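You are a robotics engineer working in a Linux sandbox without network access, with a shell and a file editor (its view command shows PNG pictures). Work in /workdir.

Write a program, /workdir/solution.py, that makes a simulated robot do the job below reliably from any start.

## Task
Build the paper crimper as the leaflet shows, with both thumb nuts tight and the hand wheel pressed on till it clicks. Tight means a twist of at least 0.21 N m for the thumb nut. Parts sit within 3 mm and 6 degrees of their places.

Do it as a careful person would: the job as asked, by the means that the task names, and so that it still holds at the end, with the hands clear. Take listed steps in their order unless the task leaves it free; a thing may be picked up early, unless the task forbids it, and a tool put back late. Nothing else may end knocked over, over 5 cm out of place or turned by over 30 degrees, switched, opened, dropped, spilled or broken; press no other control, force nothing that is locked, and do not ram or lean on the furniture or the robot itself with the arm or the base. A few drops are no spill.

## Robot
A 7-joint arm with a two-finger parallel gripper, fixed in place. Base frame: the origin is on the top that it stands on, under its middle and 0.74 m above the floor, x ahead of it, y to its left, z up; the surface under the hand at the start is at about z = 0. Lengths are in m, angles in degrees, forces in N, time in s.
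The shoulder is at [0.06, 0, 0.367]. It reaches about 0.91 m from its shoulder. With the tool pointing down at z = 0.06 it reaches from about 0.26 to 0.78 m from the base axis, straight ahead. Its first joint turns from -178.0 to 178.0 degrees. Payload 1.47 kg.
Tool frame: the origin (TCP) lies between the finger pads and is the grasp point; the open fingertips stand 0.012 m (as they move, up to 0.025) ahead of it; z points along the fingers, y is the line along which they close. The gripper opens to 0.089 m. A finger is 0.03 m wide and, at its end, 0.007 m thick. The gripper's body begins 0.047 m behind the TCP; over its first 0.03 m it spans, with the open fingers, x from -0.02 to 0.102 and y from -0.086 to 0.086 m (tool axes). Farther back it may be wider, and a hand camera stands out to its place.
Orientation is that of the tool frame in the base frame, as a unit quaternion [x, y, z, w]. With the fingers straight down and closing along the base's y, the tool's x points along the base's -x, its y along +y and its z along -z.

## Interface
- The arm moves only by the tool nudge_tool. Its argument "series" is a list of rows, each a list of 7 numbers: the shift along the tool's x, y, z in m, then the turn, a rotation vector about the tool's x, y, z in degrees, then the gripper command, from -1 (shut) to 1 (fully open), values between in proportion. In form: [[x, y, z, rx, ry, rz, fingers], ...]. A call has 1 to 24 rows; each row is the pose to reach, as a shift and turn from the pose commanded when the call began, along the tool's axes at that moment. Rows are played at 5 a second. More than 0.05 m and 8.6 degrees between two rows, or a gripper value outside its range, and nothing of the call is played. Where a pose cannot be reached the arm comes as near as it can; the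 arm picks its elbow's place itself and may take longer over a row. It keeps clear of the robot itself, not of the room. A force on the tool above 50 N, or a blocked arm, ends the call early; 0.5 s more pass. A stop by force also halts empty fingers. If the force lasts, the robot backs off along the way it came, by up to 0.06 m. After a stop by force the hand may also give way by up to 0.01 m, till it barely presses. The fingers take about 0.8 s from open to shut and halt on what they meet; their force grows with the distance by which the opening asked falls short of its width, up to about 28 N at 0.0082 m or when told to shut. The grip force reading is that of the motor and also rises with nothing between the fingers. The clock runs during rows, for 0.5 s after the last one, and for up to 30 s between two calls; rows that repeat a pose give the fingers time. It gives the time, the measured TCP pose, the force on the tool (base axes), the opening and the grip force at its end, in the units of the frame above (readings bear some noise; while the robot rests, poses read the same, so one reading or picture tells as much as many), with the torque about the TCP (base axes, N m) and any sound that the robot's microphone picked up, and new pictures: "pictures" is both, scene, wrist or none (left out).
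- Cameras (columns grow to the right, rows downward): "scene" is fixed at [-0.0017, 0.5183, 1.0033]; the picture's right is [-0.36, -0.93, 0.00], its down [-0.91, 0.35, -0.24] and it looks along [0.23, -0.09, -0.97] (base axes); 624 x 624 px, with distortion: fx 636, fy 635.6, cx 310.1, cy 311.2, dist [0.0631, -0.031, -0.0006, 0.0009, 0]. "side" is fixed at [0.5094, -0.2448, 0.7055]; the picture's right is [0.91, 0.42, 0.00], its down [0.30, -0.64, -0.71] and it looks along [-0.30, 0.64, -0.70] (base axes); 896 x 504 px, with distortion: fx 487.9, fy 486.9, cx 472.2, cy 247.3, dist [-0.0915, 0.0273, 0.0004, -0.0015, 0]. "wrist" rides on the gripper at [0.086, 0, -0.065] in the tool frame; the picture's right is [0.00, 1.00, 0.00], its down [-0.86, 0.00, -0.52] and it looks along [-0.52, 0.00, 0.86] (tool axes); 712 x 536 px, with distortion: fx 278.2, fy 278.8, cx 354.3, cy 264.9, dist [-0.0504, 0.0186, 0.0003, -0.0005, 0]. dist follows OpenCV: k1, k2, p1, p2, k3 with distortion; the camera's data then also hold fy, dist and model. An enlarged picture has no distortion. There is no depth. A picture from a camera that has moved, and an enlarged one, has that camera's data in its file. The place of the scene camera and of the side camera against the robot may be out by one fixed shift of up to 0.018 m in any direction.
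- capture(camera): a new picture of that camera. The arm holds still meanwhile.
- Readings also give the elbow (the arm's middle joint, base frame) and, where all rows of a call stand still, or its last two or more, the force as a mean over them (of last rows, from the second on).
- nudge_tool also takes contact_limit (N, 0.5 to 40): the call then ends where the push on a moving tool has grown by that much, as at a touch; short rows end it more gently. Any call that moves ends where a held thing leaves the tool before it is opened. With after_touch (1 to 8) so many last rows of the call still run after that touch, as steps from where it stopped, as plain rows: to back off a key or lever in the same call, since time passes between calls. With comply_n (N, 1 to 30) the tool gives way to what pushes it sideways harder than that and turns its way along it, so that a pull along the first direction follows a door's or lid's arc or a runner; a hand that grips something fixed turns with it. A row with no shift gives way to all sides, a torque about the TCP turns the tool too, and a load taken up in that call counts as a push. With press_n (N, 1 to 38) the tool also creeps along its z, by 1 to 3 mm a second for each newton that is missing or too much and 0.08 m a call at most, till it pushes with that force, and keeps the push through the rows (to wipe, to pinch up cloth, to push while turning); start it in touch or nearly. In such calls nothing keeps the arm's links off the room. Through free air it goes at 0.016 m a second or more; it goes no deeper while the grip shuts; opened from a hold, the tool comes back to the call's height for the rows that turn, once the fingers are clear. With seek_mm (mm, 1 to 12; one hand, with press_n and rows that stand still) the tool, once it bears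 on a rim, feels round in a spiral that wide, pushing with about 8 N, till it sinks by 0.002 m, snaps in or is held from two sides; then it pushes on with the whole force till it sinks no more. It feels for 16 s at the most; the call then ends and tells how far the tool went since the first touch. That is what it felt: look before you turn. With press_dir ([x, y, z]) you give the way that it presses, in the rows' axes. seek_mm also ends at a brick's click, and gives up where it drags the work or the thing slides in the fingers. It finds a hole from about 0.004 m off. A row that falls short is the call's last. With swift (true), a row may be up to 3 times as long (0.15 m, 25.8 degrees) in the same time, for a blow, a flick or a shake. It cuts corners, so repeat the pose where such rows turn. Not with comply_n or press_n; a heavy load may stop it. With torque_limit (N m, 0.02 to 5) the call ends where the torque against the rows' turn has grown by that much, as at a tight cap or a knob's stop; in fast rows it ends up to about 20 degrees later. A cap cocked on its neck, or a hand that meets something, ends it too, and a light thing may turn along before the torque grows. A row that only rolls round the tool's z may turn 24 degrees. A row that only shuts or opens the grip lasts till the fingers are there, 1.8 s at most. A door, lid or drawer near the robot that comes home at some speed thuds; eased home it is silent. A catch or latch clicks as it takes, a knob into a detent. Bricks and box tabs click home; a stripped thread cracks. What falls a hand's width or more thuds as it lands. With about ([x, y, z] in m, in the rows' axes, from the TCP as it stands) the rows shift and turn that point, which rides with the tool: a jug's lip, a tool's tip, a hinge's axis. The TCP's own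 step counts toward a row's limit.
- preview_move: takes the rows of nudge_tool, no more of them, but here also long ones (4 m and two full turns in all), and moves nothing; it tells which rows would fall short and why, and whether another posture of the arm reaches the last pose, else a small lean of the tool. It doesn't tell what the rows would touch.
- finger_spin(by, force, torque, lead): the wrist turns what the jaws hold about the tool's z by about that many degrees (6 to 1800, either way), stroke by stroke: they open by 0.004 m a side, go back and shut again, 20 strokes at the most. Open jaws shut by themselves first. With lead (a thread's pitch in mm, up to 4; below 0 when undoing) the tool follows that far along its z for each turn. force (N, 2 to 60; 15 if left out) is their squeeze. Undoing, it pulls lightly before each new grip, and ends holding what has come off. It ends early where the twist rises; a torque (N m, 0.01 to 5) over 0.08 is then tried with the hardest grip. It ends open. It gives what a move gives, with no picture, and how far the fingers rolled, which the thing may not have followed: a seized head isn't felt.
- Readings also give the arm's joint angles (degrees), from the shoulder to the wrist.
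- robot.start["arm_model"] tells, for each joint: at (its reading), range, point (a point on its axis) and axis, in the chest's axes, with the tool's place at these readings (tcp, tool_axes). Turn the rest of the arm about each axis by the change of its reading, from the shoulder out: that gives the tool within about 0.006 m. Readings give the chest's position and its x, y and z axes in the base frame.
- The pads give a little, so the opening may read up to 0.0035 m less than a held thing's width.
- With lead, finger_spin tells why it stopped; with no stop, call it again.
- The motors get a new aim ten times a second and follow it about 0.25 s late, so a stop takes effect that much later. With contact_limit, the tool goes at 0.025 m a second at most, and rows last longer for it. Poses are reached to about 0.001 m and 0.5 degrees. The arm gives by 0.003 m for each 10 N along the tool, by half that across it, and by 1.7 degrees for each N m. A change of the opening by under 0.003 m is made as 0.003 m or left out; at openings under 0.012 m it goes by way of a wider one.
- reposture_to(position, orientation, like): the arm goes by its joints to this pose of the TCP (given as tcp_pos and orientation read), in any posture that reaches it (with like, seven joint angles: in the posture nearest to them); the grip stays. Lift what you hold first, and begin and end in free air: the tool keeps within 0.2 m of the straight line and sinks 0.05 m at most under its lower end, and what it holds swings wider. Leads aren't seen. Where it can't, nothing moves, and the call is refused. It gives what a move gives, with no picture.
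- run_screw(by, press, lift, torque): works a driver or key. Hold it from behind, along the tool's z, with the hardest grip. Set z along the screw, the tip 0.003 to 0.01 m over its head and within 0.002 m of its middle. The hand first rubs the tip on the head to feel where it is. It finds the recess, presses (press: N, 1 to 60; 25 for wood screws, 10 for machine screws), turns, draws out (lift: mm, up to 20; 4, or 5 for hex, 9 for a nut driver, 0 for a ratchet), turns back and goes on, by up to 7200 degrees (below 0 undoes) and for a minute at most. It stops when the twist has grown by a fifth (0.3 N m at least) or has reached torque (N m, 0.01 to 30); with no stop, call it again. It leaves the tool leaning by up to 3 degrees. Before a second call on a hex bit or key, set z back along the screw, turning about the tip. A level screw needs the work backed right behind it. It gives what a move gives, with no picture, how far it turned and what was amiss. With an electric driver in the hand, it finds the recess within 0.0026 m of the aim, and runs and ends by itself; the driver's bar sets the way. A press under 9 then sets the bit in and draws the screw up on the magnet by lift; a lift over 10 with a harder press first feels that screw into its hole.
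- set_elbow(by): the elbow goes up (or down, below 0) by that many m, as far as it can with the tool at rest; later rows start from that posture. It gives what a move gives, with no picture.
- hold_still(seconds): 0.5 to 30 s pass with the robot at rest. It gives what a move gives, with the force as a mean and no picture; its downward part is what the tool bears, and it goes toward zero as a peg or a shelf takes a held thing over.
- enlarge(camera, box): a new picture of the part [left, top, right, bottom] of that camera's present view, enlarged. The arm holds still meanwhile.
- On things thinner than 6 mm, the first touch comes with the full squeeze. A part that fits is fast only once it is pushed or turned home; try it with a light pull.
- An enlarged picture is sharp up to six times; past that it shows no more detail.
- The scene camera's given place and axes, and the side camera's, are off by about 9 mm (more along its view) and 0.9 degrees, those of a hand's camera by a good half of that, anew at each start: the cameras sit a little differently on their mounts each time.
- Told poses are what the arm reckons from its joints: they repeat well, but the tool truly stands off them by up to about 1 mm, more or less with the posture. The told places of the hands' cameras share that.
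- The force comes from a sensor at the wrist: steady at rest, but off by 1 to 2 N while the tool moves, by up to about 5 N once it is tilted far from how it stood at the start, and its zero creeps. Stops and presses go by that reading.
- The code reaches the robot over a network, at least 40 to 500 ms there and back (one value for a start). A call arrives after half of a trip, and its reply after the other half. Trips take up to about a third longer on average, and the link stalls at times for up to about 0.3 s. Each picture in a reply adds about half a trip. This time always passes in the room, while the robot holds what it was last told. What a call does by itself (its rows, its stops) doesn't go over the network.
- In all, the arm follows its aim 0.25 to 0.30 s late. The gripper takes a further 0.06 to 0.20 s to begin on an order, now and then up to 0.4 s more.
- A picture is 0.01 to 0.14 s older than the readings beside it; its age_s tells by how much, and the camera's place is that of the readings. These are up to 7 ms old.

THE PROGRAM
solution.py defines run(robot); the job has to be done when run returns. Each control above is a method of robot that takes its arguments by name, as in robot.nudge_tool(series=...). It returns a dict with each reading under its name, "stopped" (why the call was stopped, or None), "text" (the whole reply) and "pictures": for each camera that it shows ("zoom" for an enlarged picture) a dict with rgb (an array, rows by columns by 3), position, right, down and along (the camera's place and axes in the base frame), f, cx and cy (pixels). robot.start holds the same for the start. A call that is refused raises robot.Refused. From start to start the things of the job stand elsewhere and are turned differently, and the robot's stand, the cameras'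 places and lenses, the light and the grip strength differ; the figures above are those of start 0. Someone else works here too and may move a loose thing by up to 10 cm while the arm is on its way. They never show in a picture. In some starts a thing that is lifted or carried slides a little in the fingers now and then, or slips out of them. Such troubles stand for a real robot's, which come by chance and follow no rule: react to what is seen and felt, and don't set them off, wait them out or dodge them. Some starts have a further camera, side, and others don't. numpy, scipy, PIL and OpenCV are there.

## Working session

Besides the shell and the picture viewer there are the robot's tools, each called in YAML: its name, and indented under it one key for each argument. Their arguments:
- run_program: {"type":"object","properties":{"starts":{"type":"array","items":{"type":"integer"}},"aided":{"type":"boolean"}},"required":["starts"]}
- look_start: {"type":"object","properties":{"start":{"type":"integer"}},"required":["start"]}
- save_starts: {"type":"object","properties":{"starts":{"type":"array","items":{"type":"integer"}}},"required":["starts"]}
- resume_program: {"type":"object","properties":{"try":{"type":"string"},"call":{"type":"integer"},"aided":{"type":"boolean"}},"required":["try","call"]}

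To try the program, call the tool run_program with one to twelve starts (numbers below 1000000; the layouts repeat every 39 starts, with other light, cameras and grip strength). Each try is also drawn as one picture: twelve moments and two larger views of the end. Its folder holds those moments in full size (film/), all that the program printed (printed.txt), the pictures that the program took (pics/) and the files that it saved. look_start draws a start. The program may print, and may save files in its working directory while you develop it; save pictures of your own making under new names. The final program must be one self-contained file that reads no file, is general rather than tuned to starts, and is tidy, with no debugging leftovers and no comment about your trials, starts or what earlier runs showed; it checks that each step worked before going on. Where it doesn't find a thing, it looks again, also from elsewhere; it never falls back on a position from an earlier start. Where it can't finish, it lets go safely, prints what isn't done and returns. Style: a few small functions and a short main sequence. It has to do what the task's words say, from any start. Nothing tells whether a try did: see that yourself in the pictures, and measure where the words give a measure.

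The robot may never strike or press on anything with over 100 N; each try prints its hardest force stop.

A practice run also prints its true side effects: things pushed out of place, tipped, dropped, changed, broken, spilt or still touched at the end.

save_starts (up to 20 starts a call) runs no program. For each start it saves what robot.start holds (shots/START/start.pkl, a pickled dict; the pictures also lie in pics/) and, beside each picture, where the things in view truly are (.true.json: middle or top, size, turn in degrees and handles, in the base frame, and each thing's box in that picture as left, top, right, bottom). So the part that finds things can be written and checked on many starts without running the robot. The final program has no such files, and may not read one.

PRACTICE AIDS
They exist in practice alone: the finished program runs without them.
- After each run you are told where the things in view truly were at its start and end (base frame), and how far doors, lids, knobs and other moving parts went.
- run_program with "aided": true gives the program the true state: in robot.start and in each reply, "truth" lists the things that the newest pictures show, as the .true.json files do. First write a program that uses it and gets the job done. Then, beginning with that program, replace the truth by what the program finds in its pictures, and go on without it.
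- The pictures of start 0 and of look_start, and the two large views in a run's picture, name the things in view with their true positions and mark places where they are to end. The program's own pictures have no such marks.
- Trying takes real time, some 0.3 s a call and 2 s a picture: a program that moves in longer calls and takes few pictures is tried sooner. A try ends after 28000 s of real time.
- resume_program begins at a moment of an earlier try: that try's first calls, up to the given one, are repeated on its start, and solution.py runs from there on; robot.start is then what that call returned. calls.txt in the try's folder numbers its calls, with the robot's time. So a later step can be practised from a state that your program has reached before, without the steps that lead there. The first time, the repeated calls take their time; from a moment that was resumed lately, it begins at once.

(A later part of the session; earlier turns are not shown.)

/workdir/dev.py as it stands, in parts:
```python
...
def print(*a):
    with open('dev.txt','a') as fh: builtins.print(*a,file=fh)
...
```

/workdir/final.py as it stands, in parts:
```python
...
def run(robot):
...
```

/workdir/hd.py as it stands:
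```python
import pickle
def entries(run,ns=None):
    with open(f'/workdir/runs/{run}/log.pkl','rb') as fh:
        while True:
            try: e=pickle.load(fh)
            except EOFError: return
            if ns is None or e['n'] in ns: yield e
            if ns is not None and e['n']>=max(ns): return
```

```bash
cd /workdir && timeout 60 python - <<'E'
from hd import entries
e=next(entries('029_start423',{0}))
for j in e['arm_model']['joints'] if 'joints' in e['arm_model'] else [e['arm_model']]: print(j)
E
grep -c "out of reach" runs/02[3-9]_start*/dev.txt | grep -v ":0"
```

```text
{'at': [10.15, 5.52, 16.59, 119.99, -1.97, 54.74, -152.16], 'range': [[-175.0, 175.0], [-116.0, 118.0], [-175.0, 175.0], [-3.0, 181.0], [-175.0, 175.0], [-95.0, 178.0], [-175.0, 175.0]], 'point': [[0.06, 0.0, 0.0], [0.06, 0.0, 0.0], [0.0878, 0.005, 0.2917], [0.1344, 0.0285, 0.2868], [0.4226, 0.1774, 0.1523], [0.4226, 0.1774, 0.1523], [0.4899, 0.2128, 0.0553]], 'axis': [[0.0, 0.0, 1.0], [-0.1762, 0.9844, 0.0], [0.0947, 0.017, 0.9954], [-0.4486, 0.8933, 0.0275], [0.7224, 0.3805, -0.5773], [-0.4664, 0.8846, -0.0007], [0.0003, -0.0006, -1.0]], 'slides': [False, False, False, False, False, False, False], 'tcp': [0.4899, 0.2127, -0.0945], 'tool_axes': [[-1.0, 0.0007, -0.0003], [0.0007, 1.0, -0.0006], [0.0003, -0.0006, -1.0]]}
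runs/025_start1234/dev.txt:35
runs/027_start404/dev.txt:2
runs/029_start423/dev.txt:4
```

```bash
cd /workdir && cat src/*.py | md5sum; md5sum solution.py; python -c "
s=[100003,217654,333341,408877,512345,640021,707070,812399,903211,999983]
print([x%39 for x in s])"
```

```text
35d02ee6597b39805244c425cebd1b33  -
35d02ee6597b39805244c425cebd1b33  solution.py
[7, 34, 8, 1, 2, 31, 0, 29, 10, 23]
```

run_program:
  starts: [100003,217654,333341,408877,512345,640021,707070,812399,903211,999983]
  aided: false

```text
start 100003: the program ran to its end; ended at 1253 s after 476 calls; force stops 0; side effects: none; picture: runs/030_start100003/film.png
truly, at the start (base frame, m): crimper frame middle [0.249, 0.33, 0.065], turned -90.0 degrees; brass saddle middle [0.195, 0.624, 0.012], turned -89.0 degrees; brass saddle middle [0.267, 0.506, 0.012], turned -89.0 degrees; white spacer middle [0.263, 0.686, 0.022], turned -89.0 degrees; white spacer middle [0.266, 0.566, 0.022], turned -89.0 degrees; black keeper middle [0.197, 0.504, 0.013], turned -89.0 degrees; black keeper middle [0.193, 0.684, 0.013], turned -89.0 degrees; drive roller middle [0.201, 0.084, 0.022], turned 180.0 degrees; top roller middle [0.274, 0.095, 0.022], turned 180.0 degrees; feed table middle [0.442, 0.682, 0.016], turned 57.0 degrees; feed table middle [0.367, 0.527, 0.022], turned 94.0 degrees; crimper bridge middle [0.36, 0.117, 0.018], turned -90.0 degrees; thumb nut middle [0.265, 0.626, 0.012], turned -179.0 degrees; thumb nut middle [0.196, 0.564, 0.012], turned -179.0 degrees; hand wheel middle [0.358, -0.014, 0.029], turned 180.0 degrees; crimper leaflet middle [0.559, 0.349, 0.133], turned -86.0 degrees
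truly, at the end (base frame, m): crimper frame middle [0.249, 0.33, 0.065], turned -90.0 degrees; brass saddle middle [0.249, 0.41, 0.044], turned 90.0 degrees; brass saddle middle [0.25, 0.249, 0.044], turned -90.0 degrees; white spacer middle [0.249, 0.41, 0.07], turned 90.0 degrees; white spacer middle [0.25, 0.249, 0.07], turned -90.0 degrees; black keeper middle [0.249, 0.41, 0.098], turned 90.0 degrees; black keeper middle [0.25, 0.25, 0.098], turned -90.0 degrees; drive roller middle [0.249, 0.318, 0.052], turned -180.0 degrees; top roller middle [0.25, 0.33, 0.088], turned -180.0 degrees; feed table middle [0.205, 0.329, 0.074], turned -90.0 degrees; feed table middle [0.295, 0.33, 0.074], turned 90.0 degrees; crimper bridge middle [0.25, 0.33, 0.122], turned -90.0 degrees; thumb nut middle [0.229, 0.25, 0.123], turned 86.0 degrees; thumb nut middle [0.269, 0.41, 0.123], turned -93.0 degrees; hand wheel middle [0.249, 0.22, 0.052], turned -180.0 degrees

start 217654: the program ran to its end; ended at 1356 s after 507 calls; force stops 0; side effects: none; picture: runs/030_start217654/film.png
truly, at the start (base frame, m): crimper frame middle [0.25, 0.338, 0.065], turned -86.0 degrees; brass saddle middle [0.205, 0.633, 0.012], turned -90.0 degrees; brass saddle middle [0.275, 0.513, 0.012], turned -90.0 degrees; white spacer middle [0.275, 0.693, 0.022], turned -90.0 degrees; white spacer middle [0.275, 0.573, 0.022], turned -90.0 degrees; black keeper middle [0.205, 0.513, 0.013], turned -90.0 degrees; black keeper middle [0.205, 0.693, 0.013], turned -90.0 degrees; drive roller middle [0.201, 0.084, 0.022], turned 180.0 degrees; top roller middle [0.274, 0.095, 0.022], turned 180.0 degrees; feed table middle [0.355, 0.667, 0.022], turned -90.0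 degrees; feed table middle [0.424, 0.689, 0.018], turned 90.0 degrees; crimper bridge middle [0.36, 0.117, 0.018], turned -90.0 degrees; thumb nut middle [0.275, 0.633, 0.012], turned 180.0 degrees; thumb nut middle [0.205, 0.573, 0.012], turned 180.0 degrees; hand wheel middle [0.358, -0.014, 0.029], turned 180.0 degrees
truly, at the end (base frame, m): crimper frame middle [0.25, 0.338, 0.065], turned -86.0 degrees; brass saddle middle [0.245, 0.418, 0.044], turned 94.0 degrees; brass saddle middle [0.256, 0.259, 0.044], turned -86.0 degrees; white spacer middle [0.256, 0.258, 0.07], turned -86.0 degrees; white spacer middle [0.244, 0.418, 0.07], turned 94.0 degrees; black keeper middle [0.245, 0.418, 0.098], turned 93.0 degrees; black keeper middle [0.255, 0.258, 0.098], turned -86.0 degrees; drive roller middle [0.251, 0.328, 0.052], turned -176.0 degrees; top roller middle [0.25, 0.338, 0.088], turned -176.0 degrees; feed table middle [0.295, 0.342, 0.074], turned -86.0 degrees; feed table middle [0.205, 0.335, 0.074], turned -86.0 degrees; crimper bridge middle [0.249, 0.338, 0.122], turned -86.0 degrees; thumb nut middle [0.236, 0.257, 0.123], turned 93.0 degrees; thumb nut middle [0.265, 0.419, 0.123], turned -110.0 degrees; hand wheel middle [0.258, 0.231, 0.052], turned -176.0 degrees

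start 333341: the program ran to its end; ended at 1180 s after 465 calls; force stops 0; side effects: none; picture: runs/030_start333341/film.png
truly, at the start (base frame, m): crimper frame middle [0.398, 0.079, 0.065], turned -129.0 degrees; brass saddle middle [0.587, 0.304, 0.012], turned -135.0 degrees; brass saddle middle [0.552, 0.17, 0.012], turned -135.0 degrees; white spacer middle [0.679, 0.297, 0.022], turned -135.0 degrees; white spacer middle [0.594, 0.212, 0.022], turned -135.0 degrees; black keeper middle [0.502, 0.219, 0.013], turned -135.0 degrees; black keeper middle [0.629, 0.346, 0.013], turned -135.0 degrees; drive roller middle [0.196, -0.081, 0.022], turned 134.0 degrees; top roller middle [0.254, -0.126, 0.022], turned 134.0 degrees; feed table middle [0.572, 0.392, 0.017], turned 59.0 degrees; feed table middle [0.625, 0.119, 0.022], turned -106.0 degrees; crimper bridge middle [0.33, -0.173, 0.018], turned -136.0 degrees; thumb nut middle [0.636, 0.255, 0.012], turned 135.0 degrees; thumb nut middle [0.544, 0.262, 0.012], turned 135.0 degrees; hand wheel middle [0.234, -0.262, 0.029], turned 134.0 degrees; crimper leaflet middle [0.651, -0.13, 0.133], turned -132.0 degrees
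truly, at the end (base frame, m): crimper frame middle [0.398, 0.079, 0.065], turned -129.0 degrees; brass saddle middle [0.348, 0.017, 0.044], turned -129.0 degrees; brass saddle middle [0.449, 0.142, 0.044], turned 51.0 degrees; white spacer middle [0.449, 0.142, 0.07], turned 51.0 degrees; white spacer middle [0.348, 0.017, 0.07], turned -129.0 degrees; black keeper middle [0.348, 0.017, 0.098], turned -129.0 degrees; black keeper middle [0.449, 0.142, 0.098], turned 51.0 degrees; drive roller middle [0.392, 0.07, 0.052], turned 141.0 degrees; top roller middle [0.399, 0.079, 0.088], turned 141.0 degrees; feed table middle [0.434, 0.051, 0.074], turned 52.0 degrees; feed table middle [0.364, 0.107, 0.074], turned -129.0 degrees; crimper bridge middle [0.399, 0.08, 0.122], turned -129.0 degrees; thumb nut middle [0.464, 0.129, 0.123], turned -133.0 degrees; thumb nut middle [0.332, 0.029, 0.123], turned 49.0 degrees; hand wheel middle [0.33, -0.006, 0.052], turned 141.0 degrees

start 408877: the program ran to its end; ended at 1175 s after 472 calls; force stops 0; side effects: none; picture: runs/030_start408877/film.png
truly, at the start (base frame, m): crimper frame middle [0.235, 0.351, 0.065], turned -93.0 degrees; brass saddle middle [0.2, 0.63, 0.012], turned -90.0 degrees; brass saddle middle [0.27, 0.51, 0.012], turned -90.0 degrees; white spacer middle [0.27, 0.69, 0.022], turned -90.0 degrees; white spacer middle [0.27, 0.57, 0.022], turned -90.0 degrees; black keeper middle [0.2, 0.51, 0.013], turned -90.0 degrees; black keeper middle [0.2, 0.69, 0.013], turned -90.0 degrees; drive roller middle [0.192, 0.085, 0.022], turned -179.0 degrees; top roller middle [0.265, 0.097, 0.022], turned -179.0 degrees; feed table middle [0.363, 0.683, 0.022], turned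 -56.0 degrees; feed table middle [0.368, 0.319, 0.01], turned 78.0 degrees; crimper bridge middle [0.35, 0.121, 0.018], turned -89.0 degrees; thumb nut middle [0.27, 0.63, 0.012], turned 180.0 degrees; thumb nut middle [0.2, 0.57, 0.012], turned 180.0 degrees; hand wheel middle [0.351, -0.009, 0.029], turned -179.0 degrees
truly, at the end (base frame, m): crimper frame middle [0.235, 0.351, 0.065], turned -93.0 degrees; brass saddle middle [0.239, 0.431, 0.044], turned 87.0 degrees; brass saddle middle [0.23, 0.271, 0.044], turned -93.0 degrees; white spacer middle [0.23, 0.271, 0.07], turned -93.0 degrees; white spacer middle [0.239, 0.431, 0.07], turned 87.0 degrees; black keeper middle [0.239, 0.43, 0.098], turned 87.0 degrees; black keeper middle [0.23, 0.271, 0.098], turned -93.0 degrees; drive roller middle [0.233, 0.34, 0.052], turned 177.0 degrees; top roller middle [0.235, 0.351, 0.088], turned 177.0 degrees; feed table middle [0.19, 0.353, 0.074], turned 86.0 degrees; feed table middle [0.28, 0.348, 0.074], turned -94.0 degrees; crimper bridge middle [0.235, 0.351, 0.122], turned -94.0 degrees; thumb nut middle [0.259, 0.429, 0.123], turned -89.0 degrees; thumb nut middle [0.21, 0.272, 0.123], turned 62.0 degrees; hand wheel middle [0.228, 0.242, 0.052], turned 177.0 degrees

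start 512345: the program ran to its end; ended at 1177 s after 468 calls; force stops 0; side effects: none; picture: runs/030_start512345/film.png
truly, at the start (base frame, m): crimper frame middle [0.245, 0.334, 0.065], turned -94.0 degrees; brass saddle middle [0.2, 0.628, 0.012], turned -90.0 degrees; brass saddle middle [0.269, 0.507, 0.012], turned -90.0 degrees; white spacer middle [0.27, 0.687, 0.022], turned -90.0 degrees; white spacer middle [0.269, 0.567, 0.022], turned -90.0 degrees; black keeper middle [0.199, 0.508, 0.013], turned -90.0 degrees; black keeper middle [0.2, 0.688, 0.013], turned -90.0 degrees; drive roller middle [0.201, 0.084, 0.022], turned 180.0 degrees; top roller middle [0.274, 0.095, 0.022], turned 180.0 degrees; feed table middle [0.184, 0.766, 0.017], turned 104.0 degrees; feed table middle [0.348, 0.504, 0.022], turned -108.0 degrees; crimper bridge middle [0.36, 0.117, 0.018], turned -90.0 degrees; thumb nut middle [0.27, 0.627, 0.012], turned 180.0 degrees; thumb nut middle [0.199, 0.568, 0.012], turned 180.0 degrees; hand wheel middle [0.358, -0.014, 0.029], turned 180.0 degrees; roller tray middle [0.285, 0.087, 0.01], turned -90.0 degrees
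truly, at the end (base frame, m): crimper frame middle [0.245, 0.334, 0.065], turned -93.0 degrees; brass saddle middle [0.25, 0.415, 0.044], turned 86.0 degrees; brass saddle middle [0.24, 0.254, 0.044], turned -93.0 degrees; white spacer middle [0.251, 0.415, 0.07], turned 86.0 degrees; white spacer middle [0.241, 0.254, 0.07], turned -94.0 degrees; black keeper middle [0.25, 0.415, 0.098], turned 86.0 degrees; black keeper middle [0.24, 0.254, 0.098], turned -94.0 degrees; drive roller middle [0.245, 0.322, 0.052], turned 176.0 degrees; top roller middle [0.246, 0.335, 0.088], turned 176.0 degrees; feed table middle [0.2, 0.338, 0.074], turned -94.0 degrees; feed table middle [0.29, 0.332, 0.074], turned 87.0 degrees; crimper bridge middle [0.246, 0.335, 0.122], turned -94.0 degrees; thumb nut middle [0.22, 0.256, 0.123], turned 83.0 degrees; thumb nut middle [0.27, 0.413, 0.123], turned -119.0 degrees; hand wheel middle [0.239, 0.225, 0.052], turned 176.0 degrees

start 640021: the program ran to its end; ended at 1207 s after 486 calls; force stops 0; side effects: none; picture: runs/030_start640021/film.png
truly, at the start (base frame, m): crimper frame middle [0.407, 0.089, 0.065], turned -138.0 degrees; brass saddle middle [0.587, 0.304, 0.012], turned -135.0 degrees; brass saddle middle [0.552, 0.17, 0.012], turned -135.0 degrees; white spacer middle [0.679, 0.297, 0.022], turned -135.0 degrees; white spacer middle [0.594, 0.212, 0.022], turned -135.0 degrees; black keeper middle [0.502, 0.219, 0.013], turned -135.0 degrees; black keeper middle [0.629, 0.346, 0.013], turned -135.0 degrees; drive roller middle [0.201, -0.083, 0.022], turned 135.0 degrees; top roller middle [0.261, -0.127, 0.022], turned 135.0 degrees; feed table middle [0.764, 0.219, 0.022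], turned 114.0 degrees; feed table middle [0.662, 0.165, 0.022], turned 71.0 degrees; crimper bridge middle [0.337, -0.172, 0.018], turned -135.0 degrees; thumb nut middle [0.636, 0.255, 0.012], turned 135.0 degrees; thumb nut middle [0.544, 0.262, 0.012], turned 135.0 degrees; hand wheel middle [0.244, -0.263, 0.029], turned 135.0 degrees; crimper leaflet middle [0.643, -0.137, 0.133], turned -139.0 degrees
truly, at the end (base frame, m): crimper frame middle [0.407, 0.089, 0.065], turned -137.0 degrees; brass saddle middle [0.348, 0.035, 0.044], turned -137.0 degrees; brass saddle middle [0.466, 0.144, 0.044], turned 43.0 degrees; white spacer middle [0.467, 0.143, 0.07], turned 43.0 degrees; white spacer middle [0.349, 0.035, 0.07], turned -137.0 degrees; black keeper middle [0.349, 0.035, 0.098], turned -137.0 degrees; black keeper middle [0.466, 0.143, 0.098], turned 43.0 degrees; drive roller middle [0.399, 0.081, 0.052], turned 133.0 degrees; top roller middle [0.407, 0.088, 0.088], turned 133.0 degrees; feed table middle [0.438, 0.056, 0.074], turned 43.0 degrees; feed table middle [0.377, 0.122, 0.074], turned -138.0 degrees; crimper bridge middle [0.409, 0.089, 0.122], turned -138.0 degrees; thumb nut middle [0.335, 0.05, 0.123], turned 32.0 degrees; thumb nut middle [0.48, 0.128, 0.123], turned -140.0 degrees; hand wheel middle [0.327, 0.015, 0.052], turned 133.0 degrees

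start 707070: the program ran to its end; ended at 1208 s after 461 calls; force stops 0; side effects: none; picture: runs/030_start707070/film.png
truly, at the start (base frame, m): crimper frame middle [0.242, 0.335, 0.065], turned -94.0 degrees; brass saddle middle [0.2, 0.63, 0.012], turned -90.0 degrees; brass saddle middle [0.27, 0.51, 0.012], turned -90.0 degrees; white spacer middle [0.27, 0.69, 0.022], turned -90.0 degrees; white spacer middle [0.27, 0.57, 0.022], turned -90.0 degrees; black keeper middle [0.2, 0.51, 0.013], turned -90.0 degrees; black keeper middle [0.2, 0.69, 0.013], turned -90.0 degrees; drive roller middle [0.201, 0.084, 0.022], turned 180.0 degrees; top roller middle [0.274, 0.095, 0.022], turned 180.0 degrees; feed table middle [0.359, 0.568, 0.022], turned 54.0 degrees; feed table middle [0.112, 0.712, 0.017], turned 45.0 degrees; crimper bridge middle [0.36, 0.117, 0.018], turned -90.0 degrees; thumb nut middle [0.27, 0.63, 0.012], turned 180.0 degrees; thumb nut middle [0.2, 0.57, 0.012], turned 180.0 degrees; hand wheel middle [0.358, -0.014, 0.029], turned 180.0 degrees; roller tray middle [0.285, 0.087, 0.01], turned -90.0 degrees
truly, at the end (base frame, m): crimper frame middle [0.242, 0.335, 0.065], turned -94.0 degrees; brass saddle middle [0.247, 0.415, 0.044], turned 86.0 degrees; brass saddle middle [0.237, 0.255, 0.044], turned -93.0 degrees; white spacer middle [0.237, 0.255, 0.07], turned -94.0 degrees; white spacer middle [0.247, 0.415, 0.07], turned 86.0 degrees; black keeper middle [0.247, 0.415, 0.098], turned 86.0 degrees; black keeper middle [0.236, 0.255, 0.098], turned -94.0 degrees; drive roller middle [0.241, 0.323, 0.052], turned 176.0 degrees; top roller middle [0.242, 0.334, 0.088], turned 176.0 degrees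; feed table middle [0.196, 0.338, 0.074], turned -94.0 degrees; feed table middle [0.287, 0.332, 0.074], turned -94.0 degrees; crimper bridge middle [0.242, 0.335, 0.122], turned -94.0 degrees; thumb nut middle [0.216, 0.256, 0.123], turned 85.0 degrees; thumb nut middle [0.267, 0.413, 0.123], turned -118.0 degrees; hand wheel middle [0.235, 0.225, 0.052], turned 176.0 degrees

start 812399: the program ran to its end; ended at 1194 s after 459 calls; force stops 0; side effects: none; picture: runs/030_start812399/film.png
truly, at the start (base frame, m): crimper frame middle [0.247, 0.344, 0.065], turned -85.0 degrees; brass saddle middle [0.2, 0.63, 0.012], turned -90.0 degrees; brass saddle middle [0.27, 0.51, 0.012], turned -90.0 degrees; white spacer middle [0.27, 0.69, 0.022], turned -90.0 degrees; white spacer middle [0.27, 0.57, 0.022], turned -90.0 degrees; black keeper middle [0.2, 0.51, 0.013], turned -90.0 degrees; black keeper middle [0.2, 0.69, 0.013], turned -90.0 degrees; drive roller middle [0.201, 0.084, 0.022], turned 180.0 degrees; top roller middle [0.274, 0.095, 0.022], turned 180.0 degrees; feed table middle [0.423, 0.673, 0.017], turned 93.0 degrees; feed table middle [0.366, 0.552, 0.022], turned -13.0 degrees; crimper bridge middle [0.36, 0.117, 0.018], turned -90.0 degrees; thumb nut middle [0.27, 0.63, 0.012], turned 180.0 degrees; thumb nut middle [0.2, 0.57, 0.012], turned 180.0 degrees; hand wheel middle [0.358, -0.014, 0.029], turned 180.0 degrees; bearing tray middle [0.28, 0.6, 0.006], turned -90.0 degrees
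truly, at the end (base frame, m): crimper frame middle [0.247, 0.343, 0.065], turned -85.0 degrees; brass saddle middle [0.241, 0.424, 0.044], turned 95.0 degrees; brass saddle middle [0.254, 0.264, 0.044], turned -85.0 degrees; white spacer middle [0.254, 0.264, 0.07], turned -85.0 degrees; white spacer middle [0.241, 0.424, 0.07], turned 95.0 degrees; black keeper middle [0.241, 0.423, 0.098], turned 95.0 degrees; black keeper middle [0.254, 0.264, 0.098], turned -85.0 degrees; drive roller middle [0.249, 0.332, 0.052], turned -175.0 degrees; top roller middle [0.248, 0.344, 0.088], turned -175.0 degrees; feed table middle [0.202, 0.34, 0.074], turned -85.0 degrees; feed table middle [0.293, 0.348, 0.074], turned -85.0 degrees; crimper bridge middle [0.248, 0.344, 0.122], turned -85.0 degrees; thumb nut middle [0.261, 0.425, 0.123], turned -82.0 degrees; thumb nut middle [0.234, 0.262, 0.123], turned 69.0 degrees; hand wheel middle [0.257, 0.235, 0.052], turned -175.0 degrees

start 903211: the program ran to its end; ended at 1303 s after 491 calls; force stops 0; side effects: none; picture: runs/030_start903211/film.png
truly, at the start (base frame, m): crimper frame middle [0.243, 0.344, 0.065], turned -83.0 degrees; brass saddle middle [0.2, 0.63, 0.012], turned -90.0 degrees; brass saddle middle [0.27, 0.51, 0.012], turned -90.0 degrees; white spacer middle [0.27, 0.69, 0.022], turned -90.0 degrees; white spacer middle [0.27, 0.57, 0.022], turned -90.0 degrees; black keeper middle [0.2, 0.51, 0.013], turned -90.0 degrees; black keeper middle [0.2, 0.69, 0.013], turned -90.0 degrees; drive roller middle [0.201, 0.084, 0.022], turned 180.0 degrees; top roller middle [0.274, 0.095, 0.022], turned 180.0 degrees; feed table middle [0.412, 0.681, 0.02], turned -87.0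 degrees; feed table middle [0.35, 0.535, 0.022], turned -90.0 degrees; crimper bridge middle [0.36, 0.117, 0.018], turned -90.0 degrees; thumb nut middle [0.27, 0.63, 0.012], turned 180.0 degrees; thumb nut middle [0.2, 0.57, 0.012], turned 180.0 degrees; hand wheel middle [0.358, -0.014, 0.029], turned 180.0 degrees; bearing tray middle [0.28, 0.6, 0.006], turned -90.0 degrees
truly, at the end (base frame, m): crimper frame middle [0.243, 0.344, 0.065], turned -83.0 degrees; brass saddle middle [0.234, 0.424, 0.044], turned 97.0 degrees; brass saddle middle [0.252, 0.265, 0.044], turned -84.0 degrees; white spacer middle [0.234, 0.424, 0.07], turned 97.0 degrees; white spacer middle [0.252, 0.265, 0.07], turned -84.0 degrees; black keeper middle [0.233, 0.424, 0.098], turned 96.0 degrees; black keeper middle [0.252, 0.265, 0.098], turned -84.0 degrees; drive roller middle [0.244, 0.334, 0.052], turned -173.0 degrees; top roller middle [0.243, 0.344, 0.088], turned -174.0 degrees; feed table middle [0.199, 0.339, 0.074], turned 97.0 degrees; feed table middle [0.288, 0.35, 0.074], turned -84.0 degrees; crimper bridge middle [0.244, 0.345, 0.122], turned -83.0 degrees; thumb nut middle [0.254, 0.426, 0.123], turned -88.0 degrees; thumb nut middle [0.232, 0.263, 0.123], turned 68.0 degrees; hand wheel middle [0.255, 0.237, 0.052], turned -173.0 degrees

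start 999983: the program ran to its end; ended at 1163 s after 459 calls; force stops 0; side effects: none; picture: runs/030_start999983/film.png
truly, at the start (base frame, m): crimper frame middle [0.24, 0.35, 0.065], turned -92.0 degrees; brass saddle middle [0.2, 0.63, 0.012], turned -90.0 degrees; brass saddle middle [0.27, 0.51, 0.012], turned -90.0 degrees; white spacer middle [0.27, 0.69, 0.022], turned -90.0 degrees; white spacer middle [0.27, 0.57, 0.022], turned -90.0 degrees; black keeper middle [0.2, 0.51, 0.013], turned -90.0 degrees; black keeper middle [0.2, 0.69, 0.013], turned -90.0 degrees; drive roller middle [0.205, 0.093, 0.022], turned 179.0 degrees; top roller middle [0.279, 0.103, 0.022], turned 179.0 degrees; feed table middle [0.431, 0.661, 0.017], turned -112.0 degrees; feed table middle [0.397, 0.515, 0.022], turned 90.0 degrees; crimper bridge middle [0.365, 0.123, 0.018], turned -91.0 degrees; thumb nut middle [0.27, 0.63, 0.012], turned 180.0 degrees; thumb nut middle [0.2, 0.57, 0.012], turned 180.0 degrees; hand wheel middle [0.361, -0.008, 0.029], turned 179.0 degrees; bearing tray middle [0.28, 0.6, 0.006], turned -90.0 degrees
truly, at the end (base frame, m): crimper frame middle [0.241, 0.35, 0.065], turned -92.0 degrees; brass saddle middle [0.243, 0.43, 0.044], turned 88.0 degrees; brass saddle middle [0.238, 0.269, 0.044], turned -92.0 degrees; white spacer middle [0.243, 0.43, 0.07], turned 88.0 degrees; white spacer middle [0.238, 0.269, 0.07], turned -92.0 degrees; black keeper middle [0.243, 0.43, 0.098], turned 88.0 degrees; black keeper middle [0.238, 0.269, 0.098], turned -92.0 degrees; drive roller middle [0.241, 0.338, 0.052], turned 178.0 degrees; top roller middle [0.241, 0.35, 0.088], turned 178.0 degrees; feed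 table middle [0.196, 0.351, 0.074], turned 88.0 degrees; feed table middle [0.285, 0.348, 0.074], turned 88.0 degrees; crimper bridge middle [0.24, 0.351, 0.122], turned -92.0 degrees; thumb nut middle [0.263, 0.429, 0.123], turned -87.0 degrees; thumb nut middle [0.218, 0.27, 0.123], turned 61.0 degrees; hand wheel middle [0.238, 0.24, 0.052], turned 178.0 degrees
```

```bash
cd /workdir && for d in runs/030_*; do echo "$d printed:$(wc -c < $d/printed.txt) spins:$(grep -c finger_spin $d/calls.txt) repost:$(grep -c reposture $d/calls.txt) enl:$(grep -c enlarge $d/calls.txt) $(cmp -s $d/solution.py solution.py && echo same)"; done; for s in 999983 217654 903211 640021 100003; do echo $s; awk '{printf "%s", ($4=="nudge_tool"?".":$4=="enlarge"?"e":$4=="reposture_to"?"R":"S")} END{print ""}' runs/030_start$s/calls.txt; done; ls runs/030_start217654/pics | head -5; ls runs/030_start217654/film; cat mont.py
```

```text
runs/030_start100003 printed:0 spins:6 repost:60 enl:133 same
runs/030_start217654 printed:0 spins:7 repost:65 enl:140 same
runs/030_start333341 printed:0 spins:6 repost:60 enl:133 same
runs/030_start408877 printed:0 spins:6 repost:61 enl:133 same
runs/030_start512345 printed:0 spins:6 repost:60 enl:133 same
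runs/030_start640021 printed:0 spins:6 repost:64 enl:136 same
runs/030_start707070 printed:0 spins:6 repost:59 enl:129 same
runs/030_start812399 printed:0 spins:6 repost:59 enl:129 same
runs/030_start903211 printed:0 spins:6 repost:64 enl:140 same
runs/030_start999983 printed:0 spins:6 repost:59 enl:129 same
999983
R.eR.eR.eR.eR.eR.eR.eR.eR.eR.eR.eeR.eR.eR.eR.eR.eeR.e..e...R.ee..e.......e.R.eeR.e..e...R.ee..e.......e.R.eeR.e..e...R.ee..e.......e.R.eeR.e..e...R.ee..e......e.R.eeR.e..e...R.ee..e......e.R.eeR.e..e...R.ee..e......e.R.eeR.e..e...R.ee..e.........e.R.eeR.e..e...R.ee..e......e.R.eeR.e..e...R.ee..e......e.R.eeR.e..e...R.ee..e......e.R.eeR.e..e...R.eR.ee..e.........eR.eeR.e..e...R.ee..e...SSS...eR.eeR.e..e...R.ee..e...SSS...eR.eeR.e..e...R.ee..e..........e.R.
217654
R.eR.eR.eR.eR.eR.eR.eR.eR.eR.eR.eeR.eR.eR.eR.eR.eeR.e..e...R.ee..e.............e.R.eeR.e..e......R.eR.eeR.e..e...R.ee..e.......e.R.eeR.e..e...R.ee..e.......e.R.eeR.e..e...R.ee..e......e.R.eeR.e..e...R.ee..e......e.R.eeR.e..e...R.ee..e......e.R.eeR.e..e...R.ee..e.........e.R.eeR.e..e...R.ee..e............e.R.eeR.e..e...R.ee..e......e.R.eeeR.e..e...R.ee..e......e.R.eeR.e..e......R.eR.eeR.e..e...R.eR.ee..e......eR.eeR.e..e...R.ee..e...SSSS...eR.eeR.e..e...R.ee..e...SSS...eR.eeR.e..e...R.ee..e.........e.R.
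903211
R.eR.eR.eR.eR.eR.eR.eR.eR.eR.eR.eeR.eR.eR.eR.eR.eeR.e..e...R.ee..e.......e.R.eeR.e..e...R.ee..e.......e.R.eeR.e..e...R.ee..e.......e.R.eeR.e..e...R.ee..e......e.R.eeR.e..e...R.ee..e......e.R.eeR.e..e...R.ee..e......e.R.eeR.e..e...R.ee..e...............e.R.eeR.e..e...R.ee..e......e.R.eeR.e..e...R.ee..e......e.R.eeeeR.eeR.e..e...R.ee..e......e.R.eeR.e..e...R.eR.ee..e......eR.eeR.e..e...R.ee..e...SSS...eR.eeR.e..e.e....R.eeR.e.R.e.R.e..e...R.ee..e...SSS...eR.eeR.e..e...R.ee..e.........e.R.
640021
R.eR.eR.eR.eR.eR.eR.eR.eR.eR.eR.eeR.eR.eR.eR.eR.eeR.e..e...R.ee..e.......e.R.eeR.e..e......R.eR.eeR.e.R.e.R.e..e...R.ee..e..........e.R.eeR.e..e...R.ee..e.......e.R.eeR.e..e...R.ee..e......e.R.eeR.e..e...R.ee..e......e.R.eeR.e..e...R.ee..e......e.R.eeR.e..e...R.ee..e.........e.R.eeR.e..e...R.ee..e......e.R.eeR.e..e...R.ee..e......e.R.eeR.e..e...R.ee..e......e.R.eeR.e..e...R.eR.ee..e......eR.eeR.e..e...R.ee..e...SSS...eR.eeR.e..e...R.ee..e...SSS...eR.eeR.e..e...R.ee..e..........e.R.
100003
R.eR.eR.eR.eR.eR.eR.eR.eR.eR.eR.eeR.eR.eR.eR.eR.eeR.e..e...R.ee..e.......e.R.eeR.e..e...R.ee..e..........e.R.eeR.e..e...R.ee..e.......e.R.eeR.e..e...R.ee..e......e.R.eeR.e..e...R.ee..e............e.R.eeR.e..e...R.ee..e......e.R.eeR.e..e...R.ee..e......e.R.eeR.e..e...R.ee..e......e.R.eeR.e..e...R.ee..e......e.R.eeR.e..e...R.ee..e......e.R.eeR.e..e...R.eR.ee..e......eR.eeR.e..e...R.ee..e.......SSS...eR.eeR.e..e...R.ee..e...SSS...eR.eeeeR.eeR.e..e...R.ee..e..............e.R.
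000_scene.json
000_scene.png
000_side.json
000_side.png
000_wrist.json
00_0s.png
01_53s.png
02_94s.png
03_137s.png
04_193s.png
05_287s.png
06_401s.png
07_570s.png
08_815s.png
09_977s.png
10_1196s.png
11_1356s.png
import sys
from PIL import Image, ImageDraw
out=sys.argv[1]; cols=int(sys.argv[2]); w=int(sys.argv[3]); fs=sys.argv[4:]
ims=[Image.open(f).convert('RGB') for f in fs]
h=int(w*ims[0].height/ims[0].width)
W=Image.new('RGB',(cols*w,h*((len(ims)+cols-1)//cols)))
for i,m in enumerate(ims):
    s=min(w/m.width,h/m.height); m=m.resize((int(m.width*s),int(m.height*s)),Image.LANCZOS)
    ImageDraw.Draw(m).text((3,3),fs[i].split('/')[-1],fill=(255,255,0))
    W.paste(m,(i%cols*w,i//cols*h))
W.save(out)
```

```bash
cd /workdir && python - <<'E'
import glob,os
for s,rng in (('217654',(83,104)),('217654',(378,398)),('640021',(76,104)),('903211',(412,438))):
    fs=[f for f in sorted(glob.glob(f'runs/030_start{s}/pics/*.png')) if rng[0]<=int(os.path.basename(f)[:3])<=rng[1]]
    print(s,[os.path.basename(f) for f in fs])
print(len(glob.glob('runs/030_start217654/pics/*.png')))
E
sed -n '86,101p' runs/030_start217654/calls.txt | tr '\n' ';'
```

```text
217654 ['099_zoom.png', '103_zoom.png', '104_zoom.png']
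217654 ['379_zoom.png', '383_zoom.png', '384_zoom.png', '385_zoom.png', '388_zoom.png', '392_zoom.png', '398_zoom.png']
640021 ['077_zoom.png', '078_zoom.png', '082_zoom.png', '092_zoom.png', '096_zoom.png', '097_zoom.png', '102_zoom.png']
903211 ['419_zoom.png', '422_zoom.png', '423_zoom.png', '426_zoom.png', '429_zoom.png', '435_zoom.png', '436_zoom.png']
143
86 157.2 s reposture_to;87 163.1 s nudge_tool;88 163.4 s enlarge;89 165.1 s nudge_tool;90 169.5 s nudge_tool;91 169.7 s enlarge;92 172.2 s nudge_tool;93 173.4 s nudge_tool;94 175.4 s nudge_tool;95 176.9 s nudge_tool;96 178.3 s nudge_tool;97 179.7 s nudge_tool;98 182.8 s reposture_to;99 184.0 s nudge_tool;100 184.2 s enlarge;101 192.5 s reposture_to;
```

```bash
cd /workdir && python - <<'E'
import glob,os,subprocess
def pics(s):
    fs=sorted(glob.glob(f'runs/030_start{s}/pics/*_zoom.png'))
    calls=[int(l.split()[0]) for l in open(f'runs/030_start{s}/calls.txt') if l.split()[-1]=='enlarge']
    return dict(zip(calls,fs))
out=[]
for s,lo,hi in (('217654',82,110),('217654',366,394),('640021',76,108),('903211',410,440)):
    p=pics(s); sel=[(c,f) for c,f in p.items() if lo<=c<=hi]
    print(s,[(c,os.path.basename(f)[:3]) for c,f in sel])
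    out+= [f for c,f in sel][:7]+[sel[-1][1]]*max(0,7-len(sel))
subprocess.run(['python','mont.py','m_last.png','7','270']+out)
E
```

```text
217654 [(84, '103'), (85, '104'), (88, '109'), (91, '112'), (100, '123'), (103, '127'), (104, '128'), (107, '132'), (110, '135')]
217654 [(367, '414'), (368, '415'), (371, '418'), (374, '421'), (383, '430'), (386, '434'), (387, '435'), (390, '438'), (393, '441')]
640021 [(78, '096'), (79, '097'), (82, '102'), (85, '105'), (94, '116'), (97, '120'), (98, '121'), (101, '125'), (105, '130')]
903211 [(411, '460'), (414, '463'), (416, '465'), (423, '472'), (424, '473'), (427, '476'), (431, '481'), (435, '485'), (438, '488')]
```

View /workdir/m_last.png

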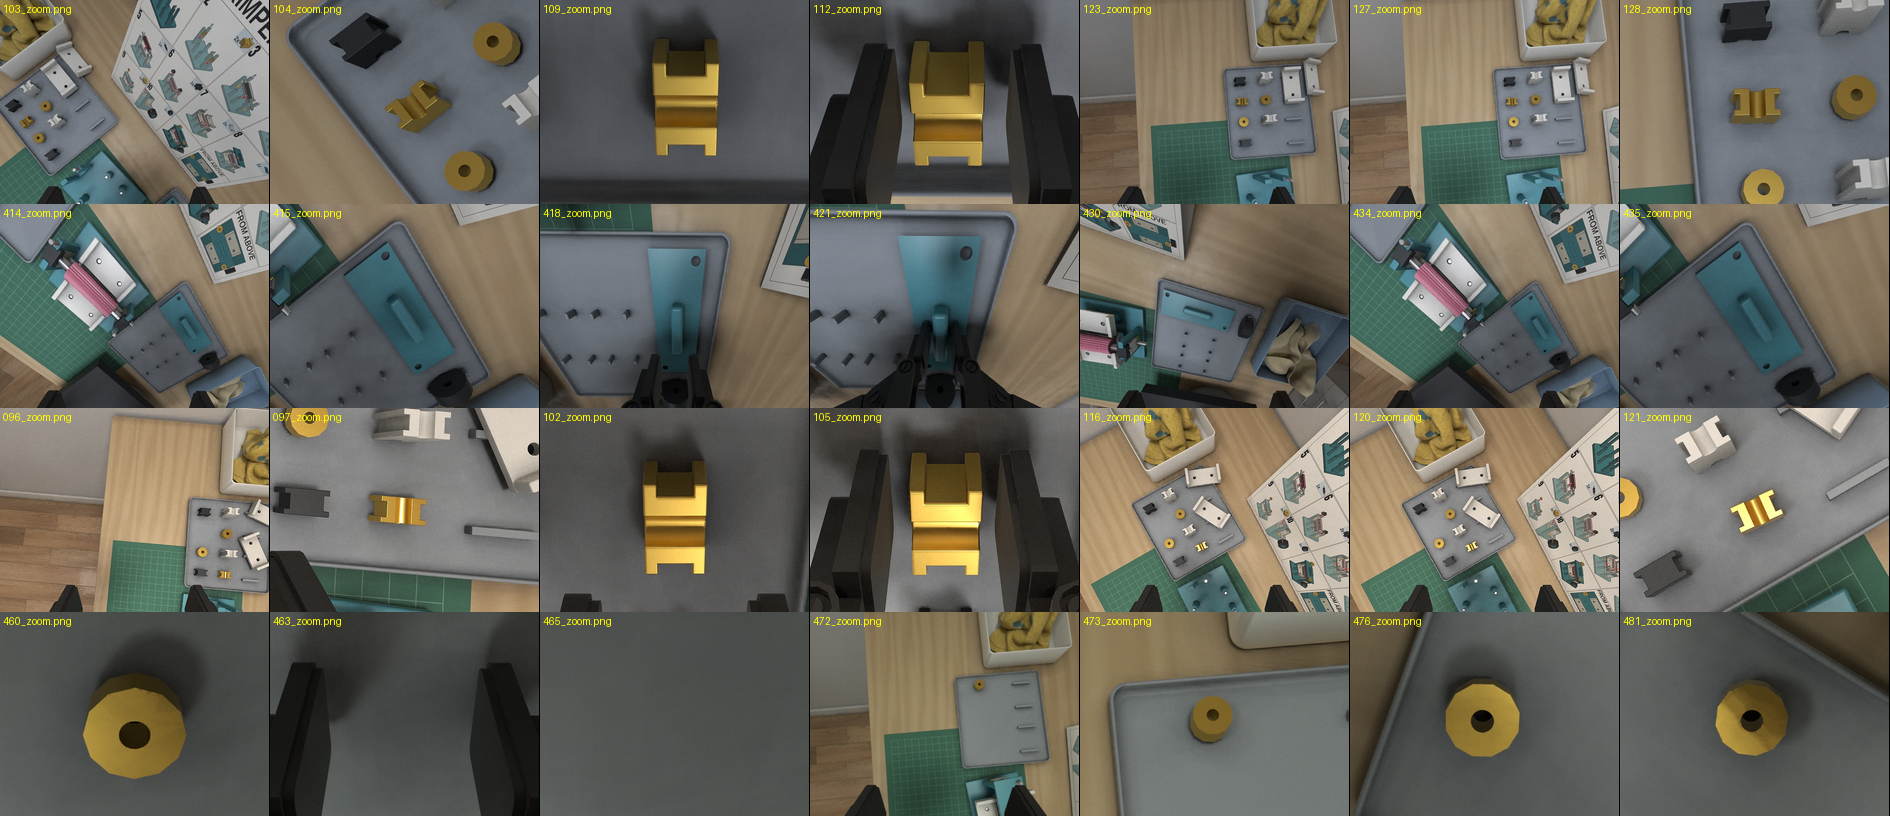

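```bash
cd /workdir && for d in runs/028_* runs/030_*; do p=$(awk '{printf "%s", ($4=="nudge_tool"?".":$4=="enlarge"?"e":$4=="reposture_to"?"R":"S")}' $d/calls.txt); echo "$d slip-at-lift:$(echo $p | grep -oE 'R\.e\.\.\.?e\.{5,7}R\.eR\.ee' | wc -l) lifts:$(echo $p | grep -oE 'R\.e\.\.\.?e\.' | wc -l)"; done; python mont.py m_end.png 5 380 $(for d in runs/030_*; do ls $d/film/*.png | tail -1; done); md5sum solution.py final.py
```

```text
runs/028_start410 slip-at-lift:1 lifts:16
runs/028_start411 slip-at-lift:0 lifts:14
runs/028_start412 slip-at-lift:0 lifts:14
runs/028_start413 slip-at-lift:0 lifts:15
runs/028_start414 slip-at-lift:0 lifts:14
runs/028_start415 slip-at-lift:0 lifts:14
runs/028_start416 slip-at-lift:0 lifts:14
runs/028_start417 slip-at-lift:0 lifts:14
runs/028_start418 slip-at-lift:0 lifts:14
runs/028_start419 slip-at-lift:0 lifts:15
runs/030_start100003 slip-at-lift:0 lifts:14
runs/030_start217654 slip-at-lift:2 lifts:16
runs/030_start333341 slip-at-lift:0 lifts:14
runs/030_start408877 slip-at-lift:0 lifts:14
runs/030_start512345 slip-at-lift:0 lifts:14
runs/030_start640021 slip-at-lift:1 lifts:15
runs/030_start707070 slip-at-lift:0 lifts:14
runs/030_start812399 slip-at-lift:0 lifts:14
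runs/030_start903211 slip-at-lift:0 lifts:15
runs/030_start999983 slip-at-lift:0 lifts:14
35d02ee6597b39805244c425cebd1b33  solution.py
35d02ee6597b39805244c425cebd1b33  final.py
```

View /workdir/m_end.png

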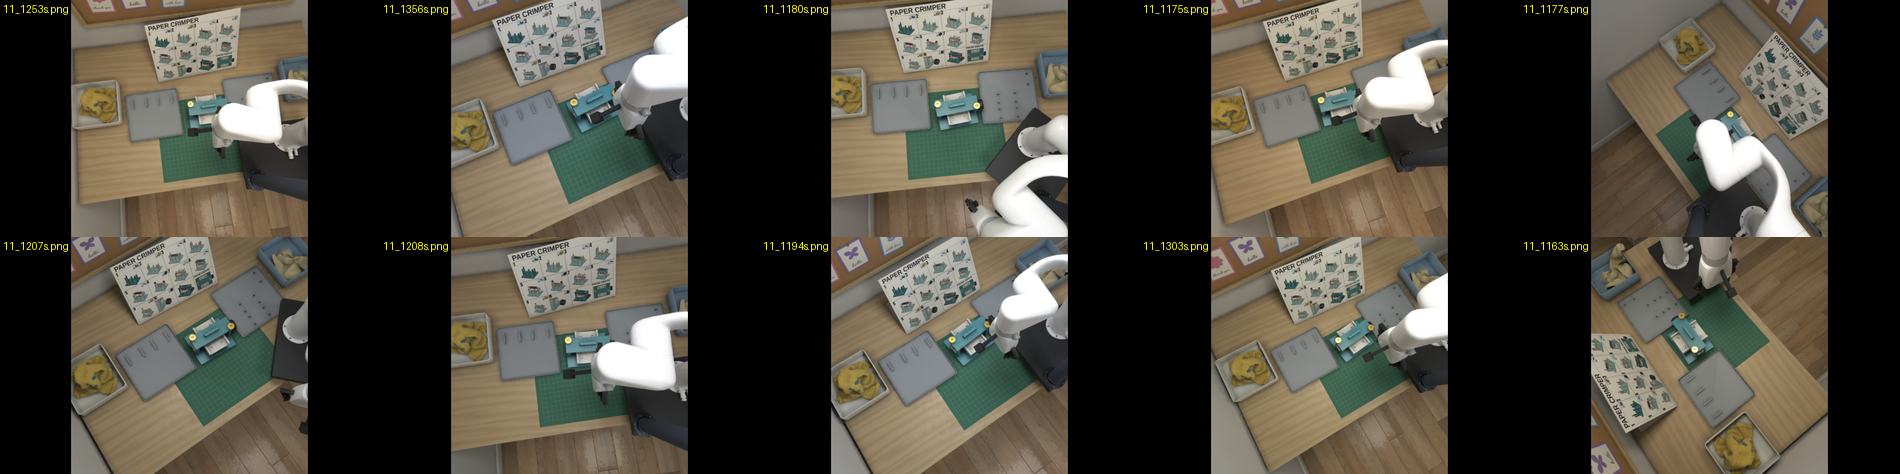

